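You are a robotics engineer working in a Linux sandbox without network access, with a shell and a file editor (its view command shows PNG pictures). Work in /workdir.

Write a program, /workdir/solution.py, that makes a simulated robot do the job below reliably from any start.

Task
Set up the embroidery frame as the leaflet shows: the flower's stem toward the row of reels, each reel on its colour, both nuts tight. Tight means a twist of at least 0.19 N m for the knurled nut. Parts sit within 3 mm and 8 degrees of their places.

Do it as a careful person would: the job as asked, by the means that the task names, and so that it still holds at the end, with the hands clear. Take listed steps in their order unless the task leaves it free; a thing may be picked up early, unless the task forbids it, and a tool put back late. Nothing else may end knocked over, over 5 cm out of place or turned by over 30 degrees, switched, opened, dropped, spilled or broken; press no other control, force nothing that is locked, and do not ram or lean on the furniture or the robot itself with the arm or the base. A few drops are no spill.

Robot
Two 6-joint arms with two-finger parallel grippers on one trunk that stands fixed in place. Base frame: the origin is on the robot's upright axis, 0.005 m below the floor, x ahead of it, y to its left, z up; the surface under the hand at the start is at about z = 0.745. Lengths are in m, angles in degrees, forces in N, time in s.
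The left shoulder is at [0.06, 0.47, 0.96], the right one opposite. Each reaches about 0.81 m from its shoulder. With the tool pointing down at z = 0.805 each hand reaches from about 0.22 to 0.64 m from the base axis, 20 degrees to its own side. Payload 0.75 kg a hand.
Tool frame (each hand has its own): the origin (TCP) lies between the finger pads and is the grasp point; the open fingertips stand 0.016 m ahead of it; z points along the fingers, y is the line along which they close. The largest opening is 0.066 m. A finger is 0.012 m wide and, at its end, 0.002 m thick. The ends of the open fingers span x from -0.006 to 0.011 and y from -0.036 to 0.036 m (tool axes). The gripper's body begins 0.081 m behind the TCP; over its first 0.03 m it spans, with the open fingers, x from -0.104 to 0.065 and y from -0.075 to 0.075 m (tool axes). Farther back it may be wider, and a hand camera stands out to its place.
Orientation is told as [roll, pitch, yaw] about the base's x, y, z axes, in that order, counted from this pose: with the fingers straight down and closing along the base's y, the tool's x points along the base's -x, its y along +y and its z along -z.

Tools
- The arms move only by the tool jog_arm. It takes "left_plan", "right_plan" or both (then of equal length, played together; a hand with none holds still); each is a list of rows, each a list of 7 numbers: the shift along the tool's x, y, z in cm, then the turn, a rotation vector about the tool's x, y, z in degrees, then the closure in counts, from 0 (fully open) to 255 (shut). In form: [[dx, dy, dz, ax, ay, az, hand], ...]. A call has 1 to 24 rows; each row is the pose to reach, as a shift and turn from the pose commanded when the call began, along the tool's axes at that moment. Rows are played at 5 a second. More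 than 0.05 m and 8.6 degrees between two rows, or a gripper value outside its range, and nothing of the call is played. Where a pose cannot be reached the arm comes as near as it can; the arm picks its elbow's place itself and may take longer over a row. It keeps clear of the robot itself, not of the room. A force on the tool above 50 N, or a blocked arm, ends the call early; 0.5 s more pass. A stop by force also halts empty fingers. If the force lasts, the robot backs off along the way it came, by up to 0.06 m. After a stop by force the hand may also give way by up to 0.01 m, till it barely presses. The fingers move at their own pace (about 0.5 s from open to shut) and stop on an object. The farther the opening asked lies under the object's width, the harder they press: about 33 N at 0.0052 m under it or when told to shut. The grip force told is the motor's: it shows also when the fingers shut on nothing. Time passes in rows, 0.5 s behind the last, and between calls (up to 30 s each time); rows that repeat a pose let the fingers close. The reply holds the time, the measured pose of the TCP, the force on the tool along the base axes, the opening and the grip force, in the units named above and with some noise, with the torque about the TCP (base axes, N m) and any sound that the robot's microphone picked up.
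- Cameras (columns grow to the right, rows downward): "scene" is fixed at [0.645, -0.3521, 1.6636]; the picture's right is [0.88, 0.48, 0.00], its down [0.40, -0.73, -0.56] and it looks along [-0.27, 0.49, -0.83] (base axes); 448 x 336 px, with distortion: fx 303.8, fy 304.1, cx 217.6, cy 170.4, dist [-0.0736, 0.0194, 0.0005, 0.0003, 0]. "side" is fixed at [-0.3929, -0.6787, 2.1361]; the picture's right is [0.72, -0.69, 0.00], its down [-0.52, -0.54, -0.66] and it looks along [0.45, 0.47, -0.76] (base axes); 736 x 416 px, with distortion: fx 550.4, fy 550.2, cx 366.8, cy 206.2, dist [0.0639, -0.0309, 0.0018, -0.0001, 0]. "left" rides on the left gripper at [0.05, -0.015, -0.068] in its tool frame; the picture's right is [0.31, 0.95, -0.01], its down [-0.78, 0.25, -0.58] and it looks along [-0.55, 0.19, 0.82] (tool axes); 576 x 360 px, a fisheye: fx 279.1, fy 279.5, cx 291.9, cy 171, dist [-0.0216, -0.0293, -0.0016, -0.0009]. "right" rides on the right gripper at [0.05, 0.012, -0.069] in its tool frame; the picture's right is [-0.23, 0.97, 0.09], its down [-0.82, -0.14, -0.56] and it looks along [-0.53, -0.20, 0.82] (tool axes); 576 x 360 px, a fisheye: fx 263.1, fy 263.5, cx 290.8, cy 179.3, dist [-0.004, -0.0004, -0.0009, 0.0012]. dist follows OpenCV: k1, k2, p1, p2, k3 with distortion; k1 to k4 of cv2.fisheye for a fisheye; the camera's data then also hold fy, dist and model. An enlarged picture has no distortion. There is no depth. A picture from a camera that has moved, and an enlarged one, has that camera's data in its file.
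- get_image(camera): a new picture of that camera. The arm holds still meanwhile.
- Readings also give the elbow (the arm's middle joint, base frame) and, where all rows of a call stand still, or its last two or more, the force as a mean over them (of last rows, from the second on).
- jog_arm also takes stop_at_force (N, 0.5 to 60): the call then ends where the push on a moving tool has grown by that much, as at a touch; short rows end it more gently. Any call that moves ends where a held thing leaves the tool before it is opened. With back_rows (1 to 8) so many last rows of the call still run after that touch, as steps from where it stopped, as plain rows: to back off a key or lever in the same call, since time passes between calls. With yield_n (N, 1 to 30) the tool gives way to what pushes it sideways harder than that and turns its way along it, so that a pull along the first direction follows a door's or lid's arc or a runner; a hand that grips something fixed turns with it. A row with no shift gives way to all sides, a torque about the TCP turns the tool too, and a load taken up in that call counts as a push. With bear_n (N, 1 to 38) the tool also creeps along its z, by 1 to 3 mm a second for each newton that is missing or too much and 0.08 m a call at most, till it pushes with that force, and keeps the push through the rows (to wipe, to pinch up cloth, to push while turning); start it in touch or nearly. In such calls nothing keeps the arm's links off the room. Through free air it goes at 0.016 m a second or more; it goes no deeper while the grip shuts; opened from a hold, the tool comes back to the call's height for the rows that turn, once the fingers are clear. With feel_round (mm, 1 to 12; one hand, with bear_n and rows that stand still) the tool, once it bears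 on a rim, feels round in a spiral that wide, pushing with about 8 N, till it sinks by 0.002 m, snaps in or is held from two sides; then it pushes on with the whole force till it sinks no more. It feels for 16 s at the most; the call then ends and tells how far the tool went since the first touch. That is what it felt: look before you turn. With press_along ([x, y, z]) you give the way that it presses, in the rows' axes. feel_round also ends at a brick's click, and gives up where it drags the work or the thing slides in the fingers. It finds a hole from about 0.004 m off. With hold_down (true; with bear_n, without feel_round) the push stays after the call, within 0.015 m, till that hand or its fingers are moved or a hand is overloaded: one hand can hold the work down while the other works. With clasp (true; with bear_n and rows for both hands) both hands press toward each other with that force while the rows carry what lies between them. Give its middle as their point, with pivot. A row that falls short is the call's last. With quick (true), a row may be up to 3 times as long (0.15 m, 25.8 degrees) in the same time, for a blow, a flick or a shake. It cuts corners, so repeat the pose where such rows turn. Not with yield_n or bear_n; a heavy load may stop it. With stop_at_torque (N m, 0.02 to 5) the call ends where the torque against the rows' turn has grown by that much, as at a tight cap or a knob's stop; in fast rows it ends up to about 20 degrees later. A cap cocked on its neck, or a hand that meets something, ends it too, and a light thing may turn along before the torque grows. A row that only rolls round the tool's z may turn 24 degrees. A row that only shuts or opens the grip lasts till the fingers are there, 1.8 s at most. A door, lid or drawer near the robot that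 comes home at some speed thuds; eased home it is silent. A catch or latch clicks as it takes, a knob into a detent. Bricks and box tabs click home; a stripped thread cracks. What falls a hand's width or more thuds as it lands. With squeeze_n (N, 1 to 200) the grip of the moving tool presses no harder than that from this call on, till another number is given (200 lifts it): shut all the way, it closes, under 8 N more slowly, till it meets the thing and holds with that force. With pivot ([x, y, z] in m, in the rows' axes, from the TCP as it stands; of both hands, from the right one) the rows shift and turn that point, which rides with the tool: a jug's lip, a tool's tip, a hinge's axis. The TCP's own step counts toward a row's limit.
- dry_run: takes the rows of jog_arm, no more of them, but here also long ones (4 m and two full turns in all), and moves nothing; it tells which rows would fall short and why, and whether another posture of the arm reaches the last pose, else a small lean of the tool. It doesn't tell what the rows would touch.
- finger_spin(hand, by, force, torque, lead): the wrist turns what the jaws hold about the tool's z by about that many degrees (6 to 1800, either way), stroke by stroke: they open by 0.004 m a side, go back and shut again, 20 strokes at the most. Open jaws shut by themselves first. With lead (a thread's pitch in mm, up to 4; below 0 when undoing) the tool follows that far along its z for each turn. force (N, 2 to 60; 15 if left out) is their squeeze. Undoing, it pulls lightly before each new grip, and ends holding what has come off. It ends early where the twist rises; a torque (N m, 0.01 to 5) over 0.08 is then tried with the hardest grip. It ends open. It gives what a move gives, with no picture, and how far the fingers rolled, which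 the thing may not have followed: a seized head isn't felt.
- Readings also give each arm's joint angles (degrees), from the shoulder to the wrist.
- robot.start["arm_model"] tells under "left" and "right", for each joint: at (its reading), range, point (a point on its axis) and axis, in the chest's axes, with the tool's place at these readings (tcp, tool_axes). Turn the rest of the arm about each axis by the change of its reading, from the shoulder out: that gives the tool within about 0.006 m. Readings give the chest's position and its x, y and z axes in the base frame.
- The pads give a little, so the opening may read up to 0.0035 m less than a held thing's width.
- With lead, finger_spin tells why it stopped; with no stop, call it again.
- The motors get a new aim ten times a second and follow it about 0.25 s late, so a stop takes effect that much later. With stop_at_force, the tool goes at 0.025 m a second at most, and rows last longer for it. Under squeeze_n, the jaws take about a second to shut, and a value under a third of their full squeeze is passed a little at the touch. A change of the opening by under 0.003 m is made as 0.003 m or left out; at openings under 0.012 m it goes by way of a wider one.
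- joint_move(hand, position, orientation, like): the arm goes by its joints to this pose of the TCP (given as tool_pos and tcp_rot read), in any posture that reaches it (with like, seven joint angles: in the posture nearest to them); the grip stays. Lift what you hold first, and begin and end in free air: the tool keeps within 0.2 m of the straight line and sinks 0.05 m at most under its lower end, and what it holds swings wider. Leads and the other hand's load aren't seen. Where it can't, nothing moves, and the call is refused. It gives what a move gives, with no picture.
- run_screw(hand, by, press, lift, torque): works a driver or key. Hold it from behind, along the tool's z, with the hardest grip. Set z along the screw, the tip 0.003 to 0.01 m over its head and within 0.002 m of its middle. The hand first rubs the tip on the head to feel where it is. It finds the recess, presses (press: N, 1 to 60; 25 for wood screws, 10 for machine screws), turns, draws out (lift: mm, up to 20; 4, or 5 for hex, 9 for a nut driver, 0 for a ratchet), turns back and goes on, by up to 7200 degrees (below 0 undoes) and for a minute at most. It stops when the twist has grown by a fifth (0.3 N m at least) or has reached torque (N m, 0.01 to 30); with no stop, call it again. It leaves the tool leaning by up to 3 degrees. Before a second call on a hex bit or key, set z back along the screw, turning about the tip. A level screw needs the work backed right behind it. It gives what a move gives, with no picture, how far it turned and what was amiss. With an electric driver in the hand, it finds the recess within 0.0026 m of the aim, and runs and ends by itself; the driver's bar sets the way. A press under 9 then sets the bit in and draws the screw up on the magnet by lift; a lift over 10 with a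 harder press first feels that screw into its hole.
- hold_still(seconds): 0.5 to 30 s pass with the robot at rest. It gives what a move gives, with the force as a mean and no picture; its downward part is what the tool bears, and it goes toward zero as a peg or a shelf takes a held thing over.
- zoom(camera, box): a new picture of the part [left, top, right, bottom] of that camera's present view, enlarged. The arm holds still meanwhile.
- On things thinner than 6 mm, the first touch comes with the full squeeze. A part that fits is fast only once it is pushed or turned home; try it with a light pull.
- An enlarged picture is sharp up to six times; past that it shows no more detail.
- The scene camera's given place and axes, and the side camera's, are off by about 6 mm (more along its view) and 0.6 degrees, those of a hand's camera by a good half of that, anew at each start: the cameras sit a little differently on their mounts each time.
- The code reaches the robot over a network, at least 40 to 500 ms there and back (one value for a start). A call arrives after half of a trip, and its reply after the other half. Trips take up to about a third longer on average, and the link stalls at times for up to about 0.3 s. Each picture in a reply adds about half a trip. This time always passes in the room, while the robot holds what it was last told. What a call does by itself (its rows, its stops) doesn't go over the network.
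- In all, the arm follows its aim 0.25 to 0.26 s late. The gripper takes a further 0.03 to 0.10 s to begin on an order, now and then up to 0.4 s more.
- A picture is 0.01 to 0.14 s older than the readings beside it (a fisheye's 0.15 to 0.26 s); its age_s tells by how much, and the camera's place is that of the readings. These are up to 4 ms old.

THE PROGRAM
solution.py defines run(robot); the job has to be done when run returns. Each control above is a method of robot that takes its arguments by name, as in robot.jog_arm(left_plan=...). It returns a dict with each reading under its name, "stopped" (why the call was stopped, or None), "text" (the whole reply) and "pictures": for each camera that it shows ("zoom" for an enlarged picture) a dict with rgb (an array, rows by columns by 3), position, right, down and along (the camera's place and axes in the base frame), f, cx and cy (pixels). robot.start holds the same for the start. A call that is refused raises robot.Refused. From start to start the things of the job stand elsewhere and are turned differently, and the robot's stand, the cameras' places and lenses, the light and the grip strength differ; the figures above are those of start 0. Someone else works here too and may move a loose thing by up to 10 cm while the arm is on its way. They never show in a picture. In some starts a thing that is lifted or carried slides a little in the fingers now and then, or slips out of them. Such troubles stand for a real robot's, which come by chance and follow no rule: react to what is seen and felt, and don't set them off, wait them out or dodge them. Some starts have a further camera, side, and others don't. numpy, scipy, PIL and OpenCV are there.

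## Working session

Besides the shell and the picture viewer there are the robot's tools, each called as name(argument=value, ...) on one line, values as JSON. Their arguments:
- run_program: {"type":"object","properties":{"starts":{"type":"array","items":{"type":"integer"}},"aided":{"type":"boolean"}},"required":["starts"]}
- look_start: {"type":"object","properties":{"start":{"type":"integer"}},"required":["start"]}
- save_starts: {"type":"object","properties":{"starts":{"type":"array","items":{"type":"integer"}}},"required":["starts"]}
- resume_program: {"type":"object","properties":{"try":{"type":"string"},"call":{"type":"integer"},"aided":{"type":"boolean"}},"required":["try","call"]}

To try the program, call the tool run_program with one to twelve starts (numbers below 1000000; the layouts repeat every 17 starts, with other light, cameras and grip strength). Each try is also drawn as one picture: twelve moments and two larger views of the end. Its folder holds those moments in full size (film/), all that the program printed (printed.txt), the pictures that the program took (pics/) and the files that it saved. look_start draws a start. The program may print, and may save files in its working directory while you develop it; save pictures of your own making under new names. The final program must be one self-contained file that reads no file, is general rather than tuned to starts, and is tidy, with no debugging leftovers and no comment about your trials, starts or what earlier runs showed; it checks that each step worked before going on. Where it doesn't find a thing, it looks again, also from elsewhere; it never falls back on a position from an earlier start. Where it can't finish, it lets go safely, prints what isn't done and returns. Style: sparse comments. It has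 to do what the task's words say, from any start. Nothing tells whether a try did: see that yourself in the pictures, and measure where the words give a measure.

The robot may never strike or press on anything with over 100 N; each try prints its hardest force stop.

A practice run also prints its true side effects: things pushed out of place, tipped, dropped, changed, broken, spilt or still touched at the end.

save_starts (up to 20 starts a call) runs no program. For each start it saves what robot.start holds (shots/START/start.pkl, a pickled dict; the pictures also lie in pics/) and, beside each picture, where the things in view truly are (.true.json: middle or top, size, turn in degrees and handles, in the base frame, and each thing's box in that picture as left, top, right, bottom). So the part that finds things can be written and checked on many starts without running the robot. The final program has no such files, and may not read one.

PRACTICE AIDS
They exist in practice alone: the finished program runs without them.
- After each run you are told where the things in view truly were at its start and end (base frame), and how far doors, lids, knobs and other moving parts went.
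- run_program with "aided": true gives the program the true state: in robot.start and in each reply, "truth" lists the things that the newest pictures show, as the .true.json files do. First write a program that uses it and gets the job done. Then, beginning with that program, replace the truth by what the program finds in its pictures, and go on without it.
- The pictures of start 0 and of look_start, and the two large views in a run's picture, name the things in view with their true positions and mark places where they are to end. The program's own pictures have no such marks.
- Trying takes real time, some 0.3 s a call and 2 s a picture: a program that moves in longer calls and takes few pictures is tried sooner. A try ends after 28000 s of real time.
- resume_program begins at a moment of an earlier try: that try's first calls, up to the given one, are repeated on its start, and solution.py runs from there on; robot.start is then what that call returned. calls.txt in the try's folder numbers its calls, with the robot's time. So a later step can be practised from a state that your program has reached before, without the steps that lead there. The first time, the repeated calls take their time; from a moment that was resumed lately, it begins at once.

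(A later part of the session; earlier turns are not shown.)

View /workdir/pics/m1.png

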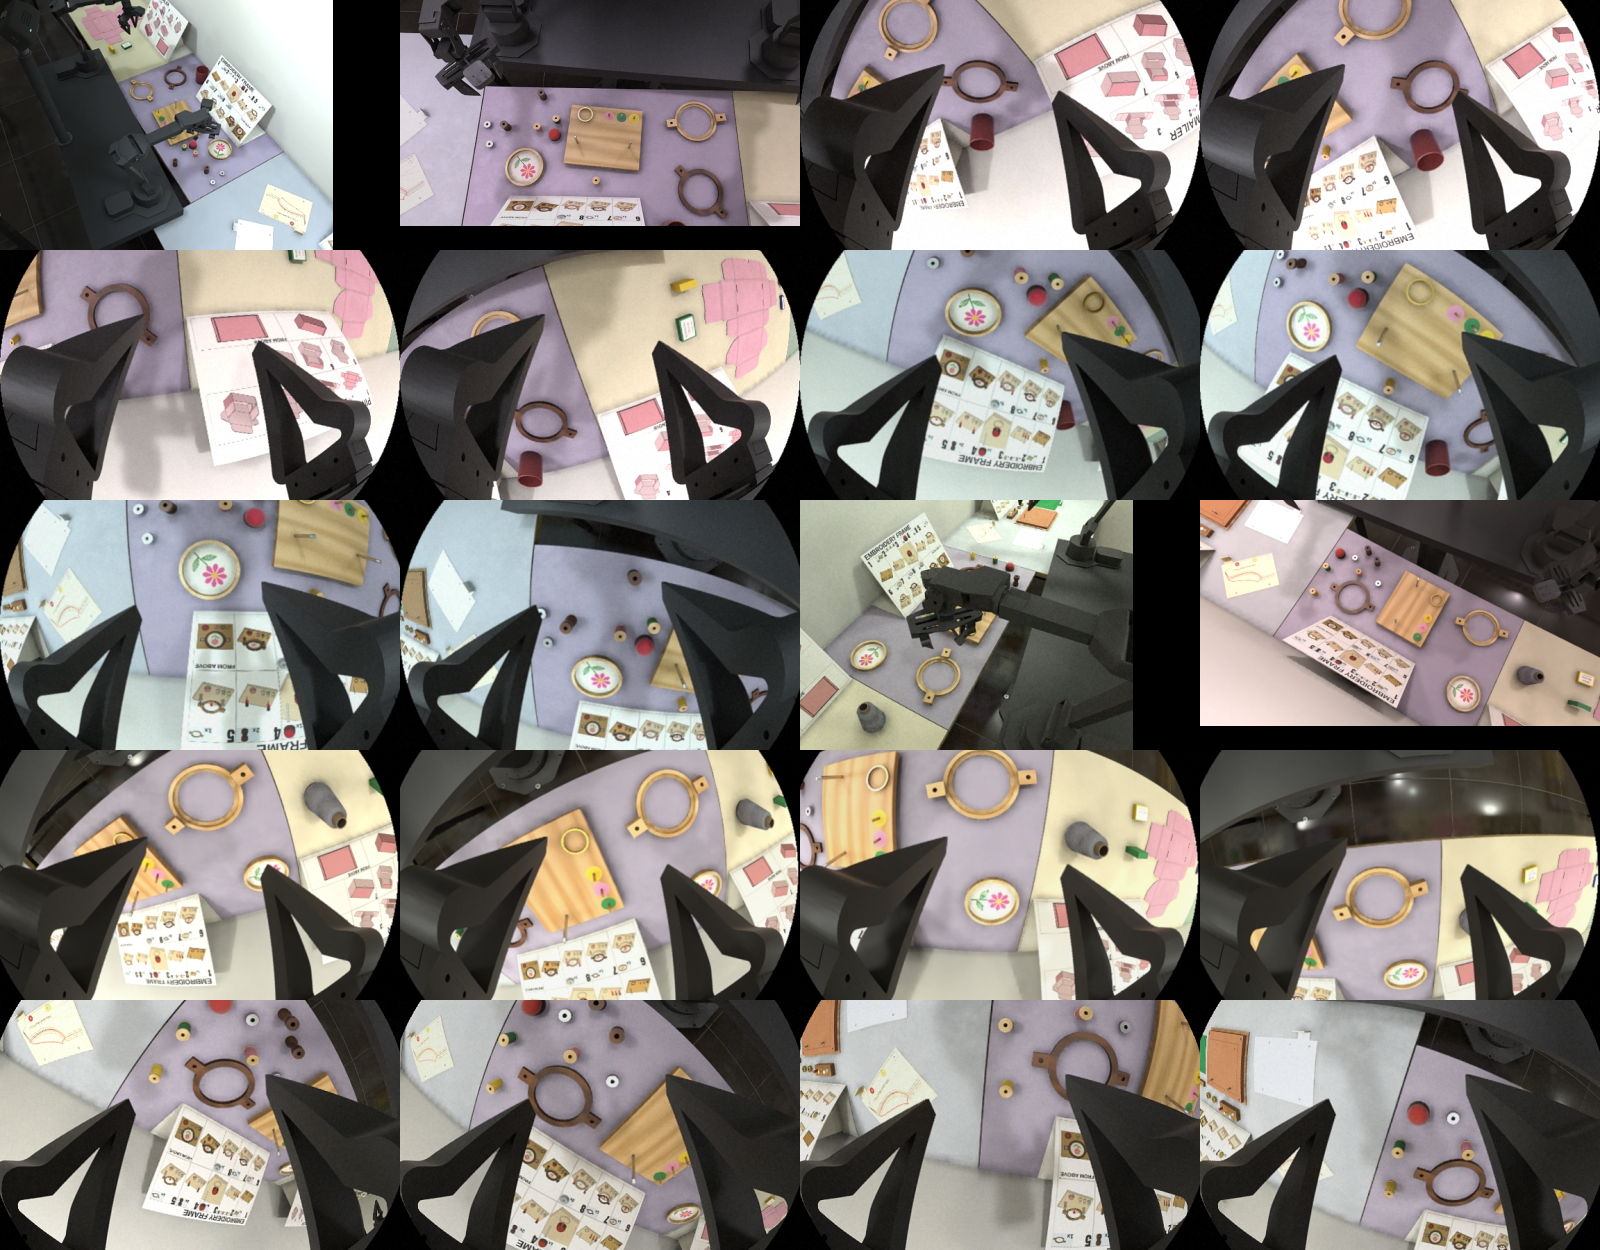

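```bash
cd /workdir && ls -la . src dev runs
```

```text
.:
total 92
drwxr-xr-x  9 agent agent  4096 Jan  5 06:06 .
drwxr-xr-x 22 root  root   4096 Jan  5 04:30 ..
drwxr-xr-x  2 agent agent  4096 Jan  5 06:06 __pycache__
drwxr-xr-x  2 agent agent  4096 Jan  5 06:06 dev
-rw-r--r--  1 agent agent  1091 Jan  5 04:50 ov.py
-rw-r--r--  1 agent agent  1618 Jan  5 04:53 ov2.py
drwxr-xr-x  2 agent agent  4096 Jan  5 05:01 pics
drwxr-xr-x 14 agent agent  4096 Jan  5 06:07 runs
drwxr-xr-x 39 agent agent  4096 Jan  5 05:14 shots
-rw-r--r--  1 agent agent 36846 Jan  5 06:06 solution.py
drwxr-xr-x  2 agent agent  4096 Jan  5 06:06 src
drwxr-xr-x  3 agent agent  4096 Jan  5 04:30 start0
-rw-r--r--  1 agent agent   781 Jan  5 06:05 t.py
-rw-r--r--  1 agent agent  2134 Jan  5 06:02 t2.py

dev:
total 856
drwxr-xr-x 2 agent agent   4096 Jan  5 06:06 .
drwxr-xr-x 9 agent agent   4096 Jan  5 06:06 ..
-rwxr-xr-x 1 agent agent    163 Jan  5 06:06 build.sh
-rw-r--r-- 1 agent agent   1302 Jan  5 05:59 dims.pkl
-rw-r--r-- 1 agent agent    988 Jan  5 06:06 hooks.py
-rw-r--r-- 1 agent agent   5143 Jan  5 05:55 ident.py
-rw-r--r-- 1 agent agent   1530 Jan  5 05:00 kin.py
-rw-r--r-- 1 agent agent   1671 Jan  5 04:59 lib0.py
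-rw-r--r-- 1 agent agent    832 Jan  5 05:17 lib1.py
-rw-r--r-- 1 agent agent    757 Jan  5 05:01 mont.py
-rw-r--r-- 1 agent agent   1155 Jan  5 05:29 plot.py
-rw-r--r-- 1 agent agent 817110 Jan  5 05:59 poses.pkl
-rw-r--r-- 1 agent agent   2826 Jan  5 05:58 shapes_dev.py
-rw-r--r-- 1 agent agent    496 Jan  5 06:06 x_survey.py

runs:
total 56
drwxr-xr-x 14 agent agent 4096 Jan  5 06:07 .
drwxr-xr-x  9 agent agent 4096 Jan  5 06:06 ..
drwxr-xr-x  4 agent agent 4096 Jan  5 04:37 002_start0
drwxr-xr-x  4 agent agent 4096 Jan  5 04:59 003_start0
drwxr-xr-x  4 agent agent 4096 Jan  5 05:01 004_start0
drwxr-xr-x  4 agent agent 4096 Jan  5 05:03 005_start0
drwxr-xr-x  4 agent agent 4096 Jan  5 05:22 007_start0
drwxr-xr-x  4 agent agent 4096 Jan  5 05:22 007_start14
drwxr-xr-x  4 agent agent 4096 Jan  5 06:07 008_start1
drwxr-xr-x  4 agent agent 4096 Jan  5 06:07 008_start10
drwxr-xr-x  4 agent agent 4096 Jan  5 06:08 008_start12
drwxr-xr-x  4 agent agent 4096 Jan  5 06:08 008_start15
drwxr-xr-x  4 agent agent 4096 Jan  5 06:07 008_start4
drwxr-xr-x  4 agent agent 4096 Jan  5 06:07 008_start6

src:
total 52
drwxr-xr-x 2 agent agent  4096 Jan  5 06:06 .
drwxr-xr-x 9 agent agent  4096 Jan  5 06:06 ..
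-rw-r--r-- 1 agent agent  5366 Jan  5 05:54 a_geom.py
-rw-r--r-- 1 agent agent  4635 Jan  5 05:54 b_solids.py
-rw-r--r-- 1 agent agent  3782 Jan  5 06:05 c_shapes.py
-rw-r--r-- 1 agent agent  3857 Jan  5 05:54 d_track.py
-rw-r--r-- 1 agent agent 10191 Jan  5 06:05 e_world.py
-rw-r--r-- 1 agent agent  7531 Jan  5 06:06 g_arm.py
```

```bash
cd /workdir && cat src/a_geom.py src/b_solids.py src/c_shapes.py
```

```text
"""Assembles the embroidery frame: reels, pincushion, posts, cradle, hoop, clamp ring, nuts.

Solid models of the parts and fingers are fitted to the edges in every picture. One Kalman
filter holds the parts' poses together with the errors of the arms and cameras.
"""
import itertools

import cv2
import numpy as np
from scipy.spatial.transform import Rotation

DEG = np.pi / 180
MM = 1e-3
HANDS = ('left', 'right')
UP = np.array([0., 0., 1.])
DOWN = np.diag([-1., 1., -1.])


# ---------------------------------------------------------------- geometry

def rot_z(a):
    c, s = np.cos(a), np.sin(a)
    return np.array([[c, -s, 0], [s, c, 0], [0, 0, 1.]])


def rot_y(a):
    c, s = np.cos(a), np.sin(a)
    return np.array([[c, 0, s], [0, 1., 0], [-s, 0, c]])


def rot(vector):
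    return cv2.Rodrigues(np.array(vector, float))[0]


def rotvec(R):
    return Rotation.from_matrix(R).as_rotvec()


def pose(p=(0, 0, 0), R=None):
    T = np.eye(4)
    T[:3, 3] = p
    if R is not None:
        T[:3, :3] = R
    return T


def twist(v):
    return pose(v[:3], rot(v[3:]))


def inverse(T):
    return pose(-T[:3, :3].T @ T[:3, 3], T[:3, :3].T)


def apply(T, points):
    return np.asarray(points, float) @ T[:3, :3].T + T[:3, 3]


def raised(T, height):
    return pose(UP * height) @ T


def heading(T):
    return np.arctan2(T[1, 0], T[0, 0])


def wrap(a, period=2 * np.pi):
    return (a + period / 2) % period - period / 2


def norm(v):
    return np.linalg.norm(v, axis=-1)


def unit(v):
    return v / (norm(v)[..., None] + 1e-12)


# ---------------------------------------------------------------- kinematics

SHOULDER = {'left': np.array([.06, .47, .96]), 'right': np.array([.06, -.47, .96])}
UPPER_ARM = np.array([.06, 0, .3])
FOREARM, HAND_LENGTH = .2997, .1998


def chain(hand, q):
    """Points on the six joint axes, the axes, and the tool's pose."""
    R0 = rot_z(q[0])
    R2 = R0 @ rot_y(q[1] + q[2])
    R3 = R2 @ rot_z(q[3])
    R5 = R3 @ rot_y(q[4]) @ rot_z(q[5])
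    shoulder = SHOULDER[hand]
    elbow = shoulder + R0 @ rot_y(q[1]) @ UPPER_ARM
    wrist = elbow + R2[:, 2] * FOREARM
    return ((shoulder, shoulder, elbow, wrist, wrist, wrist),
            (UP, R0[:, 1], R0[:, 1], R2[:, 2], R3[:, 1], R5[:, 2]),
            pose(wrist + R5[:, 2] * HAND_LENGTH, R5))


def forward(hand, q):
    return chain(hand, q)[2]


def joints_for(hand, T):
    """Elbow-up joint angles; a pose out of reach gives the stretched arm."""
    w = T[:3, 3] - T[:3, 2] * HAND_LENGTH - SHOULDER[hand]
    a, b, kink = np.hypot(*UPPER_ARM[::2]), FOREARM, np.arctan2(*UPPER_ARM[::2])
    bend = np.arccos(np.clip((w @ w - a * a - b * b) / (2 * a * b), -1, 1))
    q0 = np.arctan2(w[1], w[0])
    q1 = np.arctan2(np.hypot(w[0], w[1]), w[2]) - np.arctan2(b * np.sin(bend), a + b * np.cos(bend)) - kink
    q2 = bend + kink
    M = (rot_z(q0) @ rot_y(q1 + q2)).T @ T[:3, :3]
    return np.array([q0, q1, q2, np.arctan2(M[1, 2], M[0, 2]), np.arccos(np.clip(M[2, 2], -1, 1)),
                     np.arctan2(M[2, 1], -M[2, 0])])


# ---------------------------------------------------------------- pictures

class Shot:
    def __init__(self, camera, data):
        self.camera = camera
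        self.rgb = np.ascontiguousarray(data['rgb'])
        self.soft = cv2.GaussianBlur(self.rgb.astype(np.float32), (0, 0), .7)
        self.size = np.array(self.rgb.shape[1::-1])
        self.focal = np.array([data['f'], data.get('fy', data['f'])], float)
        self.centre = np.array([data['cx'], data['cy']], float)
        self.model, self.dist = data.get('model'), data.get('dist')
        u, _, vt = np.linalg.svd(np.array([data['right'], data['down'], data['along']], float).T)
        self.told = pose(data['position'], u @ vt)

    def project(self, P):
        k = self.dist
        if self.model == 'fisheye':
            r = np.hypot(P[..., 0], P[..., 1]) + 1e-12
            t = np.arctan2(r, P[..., 2])
            t2 = np.minimum(t, 1.15) ** 2
            u = P[..., :2] * (t * (1 + t2 * (k[0] + t2 * (k[1] + t2 * (k[2] + t2 * k[3])))) / r)[..., None]
        else:
            u = P[..., :2] / np.maximum(P[..., 2:], 1e-3)
            if self.model:
                r2 = np.minimum((u * u).sum(-1, keepdims=True), 1.3)
                u = u * (1 + r2 * (k[0] + r2 * k[1]))
        return u * self.focal + self.centre

    def rays(self, pixels):
        u = (np.asarray(pixels, float) - self.centre) / self.focal
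        seen = norm(u)[..., None] + 1e-12
        r, k = seen, self.dist
        if self.model:
            for _ in range(8):
                r2 = np.minimum(r * r, 1.3)
                high = r2 * (k[2] + r2 * k[3]) if self.model == 'fisheye' else 0
                r = seen / (1 + r2 * (k[0] + r2 * (k[1] + high)))
        t = r if self.model == 'fisheye' else np.arctan(r)
        return np.concatenate([u / seen * np.sin(t), np.cos(t)], -1)

    def shows(self, P, margin=3):
        u = self.project(P)
        inside = (u > margin).all(-1) & (u < self.size - 1 - margin).all(-1) & (P[..., 2] > 0)
        if self.model == 'fisheye':
            inside &= norm(u - self.size / 2) < self.size[0] / 2 - 12 - margin
        return inside

    def sample(self, pixels):
        return cv2.remap(self.soft, np.clip(pixels, -9, 3000).astype(np.float32), None, cv2.INTER_LINEAR,
                         borderMode=cv2.BORDER_REPLICATE)


# ---------------------------------------------------------------- solids

class Tube:
    """An upright cylinder, hollow if it has a bore. Sizes are given in mm."""

    def __init__(self, radius, z0, z1, top, side=None, bore=0, at=(0, 0), edges='tsb'):
        self.radius, self.bore, self.z0, self.z1 = radius * MM, bore * MM, z0 * MM, z1 * MM
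        self.at, self.kinds = np.array(at) * MM, edges
        self.colours = np.array([np.multiply(top, .58) if side is None else side, top], float)
        self.middle = np.append(self.at, (self.z0 + self.z1) / 2)
        self.reach = np.hypot(self.radius, (self.z1 - self.z0) / 2)

    def _crossings(self, eye, d, radius):
        o = eye[:2] - self.at
        a, b = (d[:, :2] ** 2).sum(1) + 1e-12, d[:, :2] @ o
        square = b * b - a * (o @ o - radius * radius)
        root = np.sqrt(np.abs(square)) * np.sign(square)
        return (-b - root) / a, (-b + root) / a

    def hit(self, eye, d):
        dz = np.where(np.abs(d[:, 2]) < 1e-9, 1e-9, d[:, 2])
        ta, tb = (self.z1 - eye[2]) / dz, (self.z0 - eye[2]) / dz
        lid = np.minimum(ta, tb)
        enter, leave = self._crossings(eye, d, self.radius)
        enter, leave = np.maximum(enter, lid), np.minimum(leave, np.maximum(ta, tb))
        if self.bore:
            near, far = self._crossings(eye, d, self.bore)
            enter = np.where((near < enter) & (enter < far), far, enter)
        return np.where((enter < leave) & (enter > 0), enter, np.inf), enter == lid

    def edges(self, eye, spacing):
        for radius in filter(None, (self.radius, self.bore)):
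            for kind, z in (('t', self.z1), ('b', self.z0)):
                if kind in self.kinds:
                    a = np.linspace(0, 2 * np.pi, int(np.clip(2 * np.pi * radius / spacing, 10, 110)), endpoint=False)
                    c, s = np.cos(a), np.sin(a)
                    yield np.c_[self.at + radius * np.c_[c, s], z + 0 * a], np.c_[-s, c, 0 * a]
        o = eye[:2] - self.at
        if 's' in self.kinds and norm(o) > 1.3 * self.radius:
            n = int(np.clip((self.z1 - self.z0) * norm(o) / norm(eye - self.middle) / spacing, 1, 30))
            z = self.z0 + (np.arange(n) + .5) / n * (self.z1 - self.z0)
            for sign in (-1, 1):
                a = np.arctan2(o[1], o[0]) + sign * np.arccos(self.radius / norm(o))
                rim = self.at + self.radius * np.array([np.cos(a), np.sin(a)])
                yield np.c_[np.tile(rim, (n, 1)), z], np.tile(UP, (n, 1))

    def distance(self, P):
        r = norm(P[..., :2] - self.at)
        aside = np.maximum(r - self.radius, self.bore - r) if self.bore else r - self.radius
        return np.maximum(aside, np.maximum(P[..., 2] - self.z1, self.z0 - P[..., 2]))


class Block:
    """The solid between two rectangles (x0, x1, y0, y1, z), in mm."""
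    FACES = ((4, 5, 6), (0, 1, 2), (0, 1, 5), (1, 2, 6), (2, 3, 7), (3, 0, 4))
    EDGES = {'t': ((4, 5), (5, 6), (6, 7), (7, 4)), 'b': ((0, 1), (1, 2), (2, 3), (3, 0)),
             's': ((0, 4), (1, 5), (2, 6), (3, 7))}

    def __init__(self, low, high, top, side=None, edges='tsb'):
        self.corners = np.array([(r[i], r[j], r[4]) for r in (low, high)
                                 for i, j in ((0, 2), (1, 2), (1, 3), (0, 3))]) * MM
        self.kinds = edges
        self.colours = np.array([np.multiply(top, .58) if side is None else side, top], float)
        self.middle = self.corners.mean(0)
        self.reach = norm(self.corners - self.middle).max()
        a, b, c = self.corners[np.transpose(self.FACES)]
        normals = unit(np.cross(b - a, c - a) * 1e6)
        self.normals = normals * np.sign(((a - self.middle) * normals).sum(1))[:, None]
        self.offsets = (self.normals * a).sum(1)

    def hit(self, eye, d):
        slope = d @ self.normals.T + 1e-12
        t = (self.offsets - self.normals @ eye) / slope
        entries = np.where(slope < 0, t, -np.inf)
        enter, leave = entries.max(1), np.where(slope > 0, t, np.inf).min(1)
        return np.where((enter < leave) & (enter > 0), enter, np.inf), entries.argmax(1) == 0

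    def edges(self, eye, spacing):
        for kind in self.kinds:
            for i, j in self.EDGES[kind]:
                a, b = self.corners[i], self.corners[j]
                n = int(np.clip(norm(b - a) / spacing, 1, 70))
                yield a + np.outer((np.arange(n) + .5) / n, b - a), np.tile(unit(b - a), (n, 1))

    def distance(self, P):
        return (P @ self.normals.T - self.offsets).max(-1)


def box(x0, x1, y0, y1, z0, z1, colour, **more):
    return Block((x0, x1, y0, y1, z0), (x0, x1, y0, y1, z1), colour, **more)


# ---------------------------------------------------------------- the kit, in mm at its nominal size

MAT, WOOD, PALE, DARK = (140, 125, 160), (220, 170, 100), (235, 190, 130), (125, 75, 50)
BRASS, STEEL, RED, WHITE = (235, 200, 70), (205, 205, 205), (205, 45, 45), (245, 240, 235)
HOLE, BLACK, SHADED = (45, 30, 22), (35, 35, 35), (72, 43, 29)
FLOSS = {'pink': (245, 145, 185), 'green': (55, 150, 100), 'yellow': (245, 210, 35)}

BOARD_TOP, PEG_TOP, ROD_TOP, WELL_TOP = 20, 54, 114.8, 28
RODS = ((-90, 32.6), (90, 32.6))
PEGS = ((-100.1, -75.4), (-55.1, -75.4), (-10, -75.4))
WELL = (75, -71.3)
HEIGHT = dict(base=BOARD_TOP, cushion=36.4, post=50, cradle=20.4, hoop=16, ring=10, nut=15,
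              **dict.fromkeys(FLOSS, 38))
RADIUS = dict(cushion=22, post=13, cradle=74, hoop=64, ring=74, nut=13, **dict.fromkeys(FLOSS, 12.2))
LEDGE, RIM = 4, 11


def base_solids(colours=()):
    solids = [box(-129.4, 129.4, -106.9, 106.9, 0, BOARD_TOP, WOOD),
              Tube(27, BOARD_TOP, WELL_TOP - .3, BRASS, side=(130, 85, 20), bore=23, at=WELL)]
    for at in RODS:
        solids += [Tube(3.9, BOARD_TOP, 100, STEEL, side=(155, 115, 70), at=at, edges='s'),
                   Tube(3.9, 100, ROD_TOP - .6, STEEL, side=STEEL, at=at, edges='ts')]
    for at, colour in zip(PEGS, colours):
        solids += [Tube(18, BOARD_TOP, BOARD_TOP + .1, FLOSS[colour], at=at, edges='t'),
                   Tube(3, BOARD_TOP, PEG_TOP - 2, PALE, side=(160, 110, 55), at=at, edges='s')]
    return solids


def spot(radius, z, colour=HOLE, at=(0, 0), edges='t'):
    return Tube(radius, z - .1, z + .05, colour, at=at, edges=edges)


def ears(start, height, colour):
    return [solid for side in (-1, 1) for solid in
            (box(side * start, side * 105.7, -13.9, 13.9, 0, height, colour), spot(4.4, height, at=(side * 90, 0)))]


def finger(side):
    return [Block((-14.3, 15.3, side * 3.65, side * 18.1, -20), (-1.6, 8.5, side * .17, side * 1.83, 15.7),
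                  BLACK, side=BLACK, edges='ts'),
            Block((-13, 22, side * 4.5, side * 21, -25), (-13, 15, side * 4, side * 18, -20),
                  BLACK, side=BLACK, edges=''),
            Block((-14, 30, side * 7, side * 38, -66), (-13, 25, side * 4, side * 26, -25),
                  BLACK, side=BLACK, edges='')]


SHAPES = {
    'base': base_solids(),
    'cushion': [Tube(22, 0, 20.4, RED, side=SHADED), Tube(19, 20, 29, RED, side=RED, edges=''),
                Tube(13, 29, 35, RED, side=RED, edges='')],
    'post': [Tube(13, 40, 50, DARK, edges='ts'), Tube(9.5, 14, 40, DARK, edges=''),
             Tube(13, 0, 14, SHADED, side=SHADED, edges='sb'), spot(4.5, 50)],
    'cradle': [Tube(74, 0, RIM, PALE, bore=66), Tube(67, 0, LEDGE, PALE, bore=56.9), *ears(70.4, 20.4, PALE)],
    'hoop': [Tube(64, 0, 16, PALE, bore=56.8), Tube(58, 0, 2, WHITE, edges='')],
    'ring': [Tube(74, 0, 10, DARK, bore=59), *ears(68, 10, DARK)],
    'nut': [Tube(12, 14, 15, STEEL, side=(90, 80, 90), edges='t'),
            Tube(12.8, 0, 14, (100, 90, 105), side=(100, 90, 105), edges=''), spot(4.4, 15, BLACK)],
    'leaflet': [Block((-210, 210, -96, -93, 0), (-210, 210, 40, 43, 265), WHITE, side=WHITE)],
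    **{name: [Tube(12.4, 35, 38, PALE, edges='t'), Tube(11.9, 3, 35, colour, edges='s'),
              Tube(12.4, 0, 3, PALE, edges='b'), spot(3.5, 38)] for name, colour in FLOSS.items()},
}
FINGERS = {side: finger(side) for side in (-1, 1)}
LINKS = ([box(-22, 22, -25, 25, 0, 270, BLACK), box(-25, 85, -50, 50, 260, 330, BLACK),
          box(-60, 60, -60, 60, -100, 50, BLACK)],
         [box(-22, 22, -35, 35, 0, 320, BLACK)],
         [box(-25, 35, -65, 65, -115, -72, BLACK), box(-104, -25, -28, 28, -135, -81, BLACK),
          box(-30, 30, -35, 35, -215, -115, BLACK), box(35, 68, -32, 32, -100, -66, BLACK)])
```

```bash
cd /workdir && cat src/d_track.py src/e_world.py
```

```text
# ---------------------------------------------------------------- edges

OPPONENT = np.array([[.45, .45, .45], [1., -1., 0], [.55, .55, -1.1]], np.float32)


def cast(placed, rays):
    """Depth, colour and index of the body that each camera ray meets first."""
    depth = np.full(len(rays), np.inf)
    colour = np.tile(np.array(MAT, float), (len(rays), 1))
    owner = np.full(len(rays), -1)
    for i, (solids, T, scale) in enumerate(placed):
        eye, d = inverse(T)[:3, 3] / scale, rays @ T[:3, :3]
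        for solid in solids:
            to = solid.middle - eye
            near = np.flatnonzero(to @ to - (d @ to) ** 2 < solid.reach ** 2)
            if len(near):
                t, on_top = solid.hit(eye, d[near])
                first = t * scale < depth[near]
                k = near[first]
                depth[k], colour[k], owner[k] = t[first] * scale, solid.colours[on_top[first].astype(int)], i
    return depth, colour, owner


def outline(shot, solids, T, scale):
    eye = inverse(T)[:3, 3] / scale
    pieces = [piece for s in solids for piece in s.edges(eye, 5 * norm(s.middle - eye) / shot.focal[0])]
    return np.vstack([p for p, _ in pieces]), np.vstack([t for _, t in pieces])


class Edges:
    """The points of the models' edges that a picture should show, with the step of colour at each."""

    def __init__(self, shot, placed, wanted):
        columns = []
        for i in wanted:
            solids, T, scale = placed[i]
            points, tangents = outline(shot, *placed[i])
            P = apply(T, points * scale)
            k = np.flatnonzero(shot.shows(P))
            columns.append((np.full(len(k), i), k, points[k], P[k], tangents[k] @ T[:3, :3].T))
        owner, index, points, P, tangents = (np.concatenate(c) for c in zip(*columns))
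        pixels = shot.project(P)
        normals = unit(shot.project(P + tangents * 1e-4) - pixels) @ np.array([[0, 1.], [-1., 0]])
        steps = np.array([-.6, .6, -1.8, 1.8])[:, None, None]
        depth, colour, _ = cast(placed, shot.rays((pixels + steps * normals).reshape(-1, 2)))
        depth, colour = depth.reshape(4, -1), colour.reshape(4, -1, 3) @ OPPONENT.T
        step, wide_step = colour[1] - colour[0], colour[3] - colour[2]
        in_front = depth[:2].min(0) > norm(P) * (1 - 3 / shot.focal[0]) - .006
        keep = in_front & (norm(step) > 18) & ((step * wide_step).sum(1) > 0)
        self.owner, self.index, self.points = owner[keep], index[keep], points[keep]
        self.pixels, self.normals, self.range = pixels[keep], normals[keep], norm(P)[keep]
        self.step = ((step + wide_step) / 2)[keep]

    def search(self, shot, reach):
        """Offsets along the normals of the three best matching edges within reach, and their strengths."""
        width = int(np.max(reach)) + 2
        offsets = np.arange(-width, width + 1.)
        line = self.pixels[:, None] + offsets[:, None] * self.normals[:, None]
        along = self.normals[:, None, ::-1] * [1.5, -1.5]
        profile = sum(shot.sample(line + k * along) for k in (-1, 0, 1)) / 3 @ OPPONENT.T
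        slope = (profile[:, 2:] - profile[:, :-2]) / 2
        score = np.einsum('nkc,nc->nk', slope, unit(self.step))
        left, mid, right = score[:, :-2], score[:, 1:-1], score[:, 2:]
        contrast = norm(self.step)[:, None]
        peak = (mid > left) & (mid >= right) & (mid > 1.2 + .02 * contrast) & (mid > .5 * norm(slope[:, 1:-1]))
        peak &= np.abs(offsets[2:-2]) <= np.reshape(reach, (-1, 1))
        strength = np.where(peak, mid / (.16 * contrast), 0)
        place = offsets[2:-2] + .5 * (left - right) / np.minimum(left - 2 * mid + right, -1e-6)
        best = np.argsort(-strength, 1)[:, :3]
        strength = np.minimum(np.take_along_axis(strength, best, 1), 1)
        return np.where(strength > 0, np.take_along_axis(place, best, 1), 1e3), strength


# ---------------------------------------------------------------- the estimate of the scene

def spread(across, up, tilt, turn):
    """Standard deviations of a pose, from mm and degrees."""
    return np.array([across * MM, across * MM, up * MM, tilt * DEG, tilt * DEG, turn * DEG])


def adjoint(T):
    A = np.zeros((6, 6))
    A[:3, :3] = A[3:, 3:] = T[:3, :3]
    A[:3, 3:] = np.cross(T[:3, 3], T[:3, :3].T).T
    return A


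def gravity(hand, q):
    """Approximate torque of the arm's own weight on each joint."""
    points, axes, T = chain(hand, q)
    masses = ((.8, .3 * points[1] + .7 * points[2], 2), (.75, .38 * points[2] + .62 * points[3], 3),
              (1., points[3] + T[:3, 2] * .09, 6))
    lever = sum(mass * 9.8 * (centre - np.array(points)) * (np.arange(6) < joints)[:, None]
                for mass, centre, joints in masses)
    axes = np.array(axes)
    return lever[:, 0] * axes[:, 1] - lever[:, 1] * axes[:, 0]


class Body:
    """A part. Its parent is None (the table), the name of a hand, or the base."""

    def __init__(self, kind, slot):
        self.kind, self.slot, self.solids = kind, slot, SHAPES[kind]
        self.parent = self.local = None

    @property
    def known(self):
        return self.local is not None


class World:
    WOBBLE = spread(.35, .35, .08, .08)

    def __init__(self):
        self.x, self.P = np.zeros(0), np.zeros((0, 0))
        self.common = self._allot([.06, .012])
        self.cameras = {name: self._allot(spread(5, 10, .6, .6)) for name in ('scene', 'side')}
        self.cameras.update({hand: self._allot(spread(2.5, 5, .4, .4)) for hand in HANDS})
        self.stand = {hand: self._allot(spread(2, 5, .15, .05)) for hand in HANDS}
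        self.offset = {hand: self._allot(np.array([1.5, 1, 1, 2.5, 2.5, 2.5]) * DEG) for hand in HANDS}
        self.flex = {hand: self._allot(np.array([0, .04, .08, .5, .5, 0]) * DEG) for hand in HANDS}
        self.wobble = {hand: self._allot(self.WOBBLE) for hand in HANDS}
        self.pads = {(hand, side): self._allot(spread(.5, .7, .3, .3)) for hand in HANDS for side in FINGERS}
        kinds = ['base', 'leaflet', 'cradle', 'ring', 'hoop', 'cushion', *FLOSS, 'post', 'post', 'nut', 'nut']
        self.bodies = [Body(kind, self._allot(np.zeros(6))) for kind in kinds]
        self.base = self.bodies[0]
        self.read, self.joints, self.width, self.mount = {}, {}, {}, {}

    def _allot(self, sigmas):
        slot = slice(len(self.x), len(self.x) + len(sigmas))
        self.x, self.P = np.pad(self.x, (0, len(sigmas))), np.pad(self.P, (0, len(sigmas)))
        self.loosen(slot, sigmas)
        return slot

    def loosen(self, slot, sigmas):
        self.P[slot, slot] += np.diag(np.square(sigmas))

    def forget(self, slot, sigmas, kept=0.):
        self.x[slot] *= kept
        self.P[slot] *= kept
        self.P[:, slot] *= kept
        self.loosen(slot, np.multiply(sigmas, np.sqrt(1 - kept * kept)))

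    @property
    def scale(self):
        return 1 + self.x[0]

    @property
    def table(self):
        return .743 + self.x[1]

    def all(self, kind):
        return [body for body in self.bodies if body.kind == kind]

    def moved(self, hand, read, joints, width):
        if hand in self.read:
            self.forget(self.wobble[hand], self.WOBBLE, .95 * np.exp(-norm(joints - self.joints[hand]) / .5))
        self.read[hand], self.joints[hand], self.width[hand] = read, joints, width

    def correction(self, hand, q):
        """What turns the tool's pose as read into its true pose."""
        shoulder = pose(SHOULDER[hand])
        bent = q + self.x[self.offset[hand]] + self.x[self.flex[hand]] * gravity(hand, q)
        return (shoulder @ twist(self.x[self.stand[hand]]) @ inverse(shoulder)
                @ forward(hand, bent) @ inverse(forward(hand, q)))

    def _linked(self, T, J, local, slot):
        T = T @ local @ twist(self.x[slot])
        J = J.copy()
        J[:, slot] = adjoint(T)
        return T, J

    def _frame(self, item):
        """The pose of the table (None), a hand or a body, and its derivative by the state."""
        if isinstance(item, Body):
            local = item.local
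            if isinstance(item.parent, Body):
                local = pose(local[:3, 3] * self.scale, local[:3, :3])
            T, J = self._frame(item.parent)
            if isinstance(item.parent, Body):
                J[:3, 0] += T[:3, :3] @ item.local[:3, 3]
            return self._linked(T, J, local, item.slot)
        J = np.zeros((6, len(self.x)))
        if item is None:
            J[2, 1] = 1
            return pose(UP * self.table), J
        q = self.joints[item]
        points, axes, _ = chain(item, q)
        J[:, self.offset[item]] = np.c_[np.cross(points, axes), axes].T
        J[:, self.flex[item]] = J[:, self.offset[item]] * gravity(item, q)
        J[:, self.stand[item]] = adjoint(pose(SHOULDER[item]))
        return self._linked(self.correction(item, q), J, self.read[item], self.wobble[item])

    def pose(self, item):
        return self._frame(item)[0]

    def _eye(self, shot):
        slot = self.cameras[shot.camera]
        if shot.camera in HANDS:
            return self._linked(*self._frame(shot.camera), self.mount[shot.camera], slot)
        return self._linked(np.eye(4), np.zeros((6, len(self.x))), shot.told, slot)

    def eye(self, shot):
        return self._eye(shot)[0]

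    def put(self, body, parent, T, sigmas):
        local = inverse(self.pose(parent)) @ T
        if isinstance(parent, Body):
            local[:3, 3] /= self.scale
        body.parent, body.local = parent, local
        self.forget(body.slot, sigmas)

    def doubt(self, a, b, point):
        """The largest standard deviation of a's level position against b, at a point."""
        J = self._frame(a)[1] - self._frame(b)[1]
        J = (J[:3] + np.cross(J[3:].T, point).T)[:2]
        return np.sqrt(np.linalg.eigvalsh(J @ self.P @ J.T)[-1])

    def scene(self, shot):
        """The things that a picture may show, their models in its frame, and their derivatives."""
        eye, J_eye = self._eye(shot)
        frames = [(body, body.solids, self.scale, self._frame(body)) for body in self.bodies if body.known]
        for hand in HANDS:
            T, J = self._frame(hand)
            frames += [(hand, solids, 1., self._linked(T, J, pose([0, side * self.width[hand] / 2, 0]),
                                                       self.pads[hand, side])) for side, solids in FINGERS.items()]
            frames += [(None, solids, 1., (link, J)) for solids, link in self.links(hand, T, hand != shot.camera)]
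        back = inverse(eye)
        A = adjoint(back)
        return ([item for item, *_ in frames], [(solids, back @ T, scale) for _, solids, scale, (T, _) in frames],
                [A @ (J - J_eye) for *_, (_, J) in frames])

    def links(self, hand, tool, with_hand=True):
        q = self.joints[hand]
        points = chain(hand, q)[0]
        return [(LINKS[0], pose(points[1], rot_z(q[0]) @ rot_y(q[1]))),
                (LINKS[1], pose(points[2], rot_z(q[0]) @ rot_y(q[1] + q[2])))] + [(LINKS[2], tool)] * with_hand

    def _rows(self, shot, edges, items, placed, jacobians):
        H = np.zeros((len(edges.owner), len(self.x)))
        for i in set(edges.owner):
            k = edges.owner == i
            _, T, scale = placed[i]
            P = apply(T, edges.points[k] * scale)
            shifts = (shot.project(P[:, None] + np.eye(3) * 1e-5) - edges.pixels[k][:, None]) / 1e-5
            g = np.einsum('nij,nj->ni', shifts, edges.normals[k])
            H[k] = np.c_[g, np.cross(P, g)] @ jacobians[i]
            if isinstance(items[i], Body):
                H[k, 0] += (g * (P - T[:3, 3])).sum(1) / scale
        return H

    def fit(self, shot, chosen):
        """Moves the state to fit the chosen things' edges; tells (share matched, points) for each."""
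        prior, A, shrink = self.x.copy(), None, 1.
        while True:
            items, placed, jacobians = self.scene(shot)
            edges = Edges(shot, placed, [i for i, item in enumerate(items) if item in chosen])
            if len(edges.owner) < 6:
                self.x = prior
                return {}
            H = self._rows(shot, edges, items, placed, jacobians)
            grain = np.hypot(.7, .15 * MM * shot.focal[0] / edges.range)
            slack = np.minimum(3 * np.sqrt(np.maximum((H @ self.P * H).sum(1), 0)), 45) * shrink
            offsets, strength = edges.search(shot, 3.5 * grain + slack)
            offsets = offsets + (H @ (self.x - prior))[:, None]
            crowd = 1 + np.bincount(edges.owner)[edges.owner] / 40
            rows = np.arange(len(H))
            for part in (.5, .35, .25, .15, .1):
                sigma = np.maximum(grain, part * slack)
                miss = (offsets - (H @ (self.x - prior))[:, None]) / sigma[:, None]
                weights = strength / (1 + miss ** 2) ** 2
                best = weights.argmax(1)
                match = weights[rows, best]
                weighted = H.T * (match / sigma ** 2 / crowd)
                A = np.eye(len(prior)) + self.P @ weighted @ H
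                self.x = prior + np.linalg.solve(A, self.P @ (weighted @ offsets[rows, best]))
            if shrink < 1 and (slack < 4 * grain).all():
                break
            shrink *= .5
        self.P = np.linalg.solve(A, self.P)
        self.P = (self.P + self.P.T) / 2
        return {items[i]: (match[edges.owner == i].mean(), np.sum(edges.owner == i)) for i in set(edges.owner)}

    def observe(self, shot):
        """Takes in a picture, leaving out the things that it does not show where they should be."""
        chosen = [body for body in self.bodies if body.known and body.kind != 'leaflet']
        chosen += [shot.camera] if shot.camera in HANDS else []
        before = self.x.copy(), self.P.copy()
        scores = self.fit(shot, chosen) if chosen else {}
        good = [item for item, (share, count) in scores.items() if share > .33 and count >= 8]
        if len(good) < len(scores):
            self.x, self.P = before
            if good:
                scores.update(self.fit(shot, good))
        return scores
```

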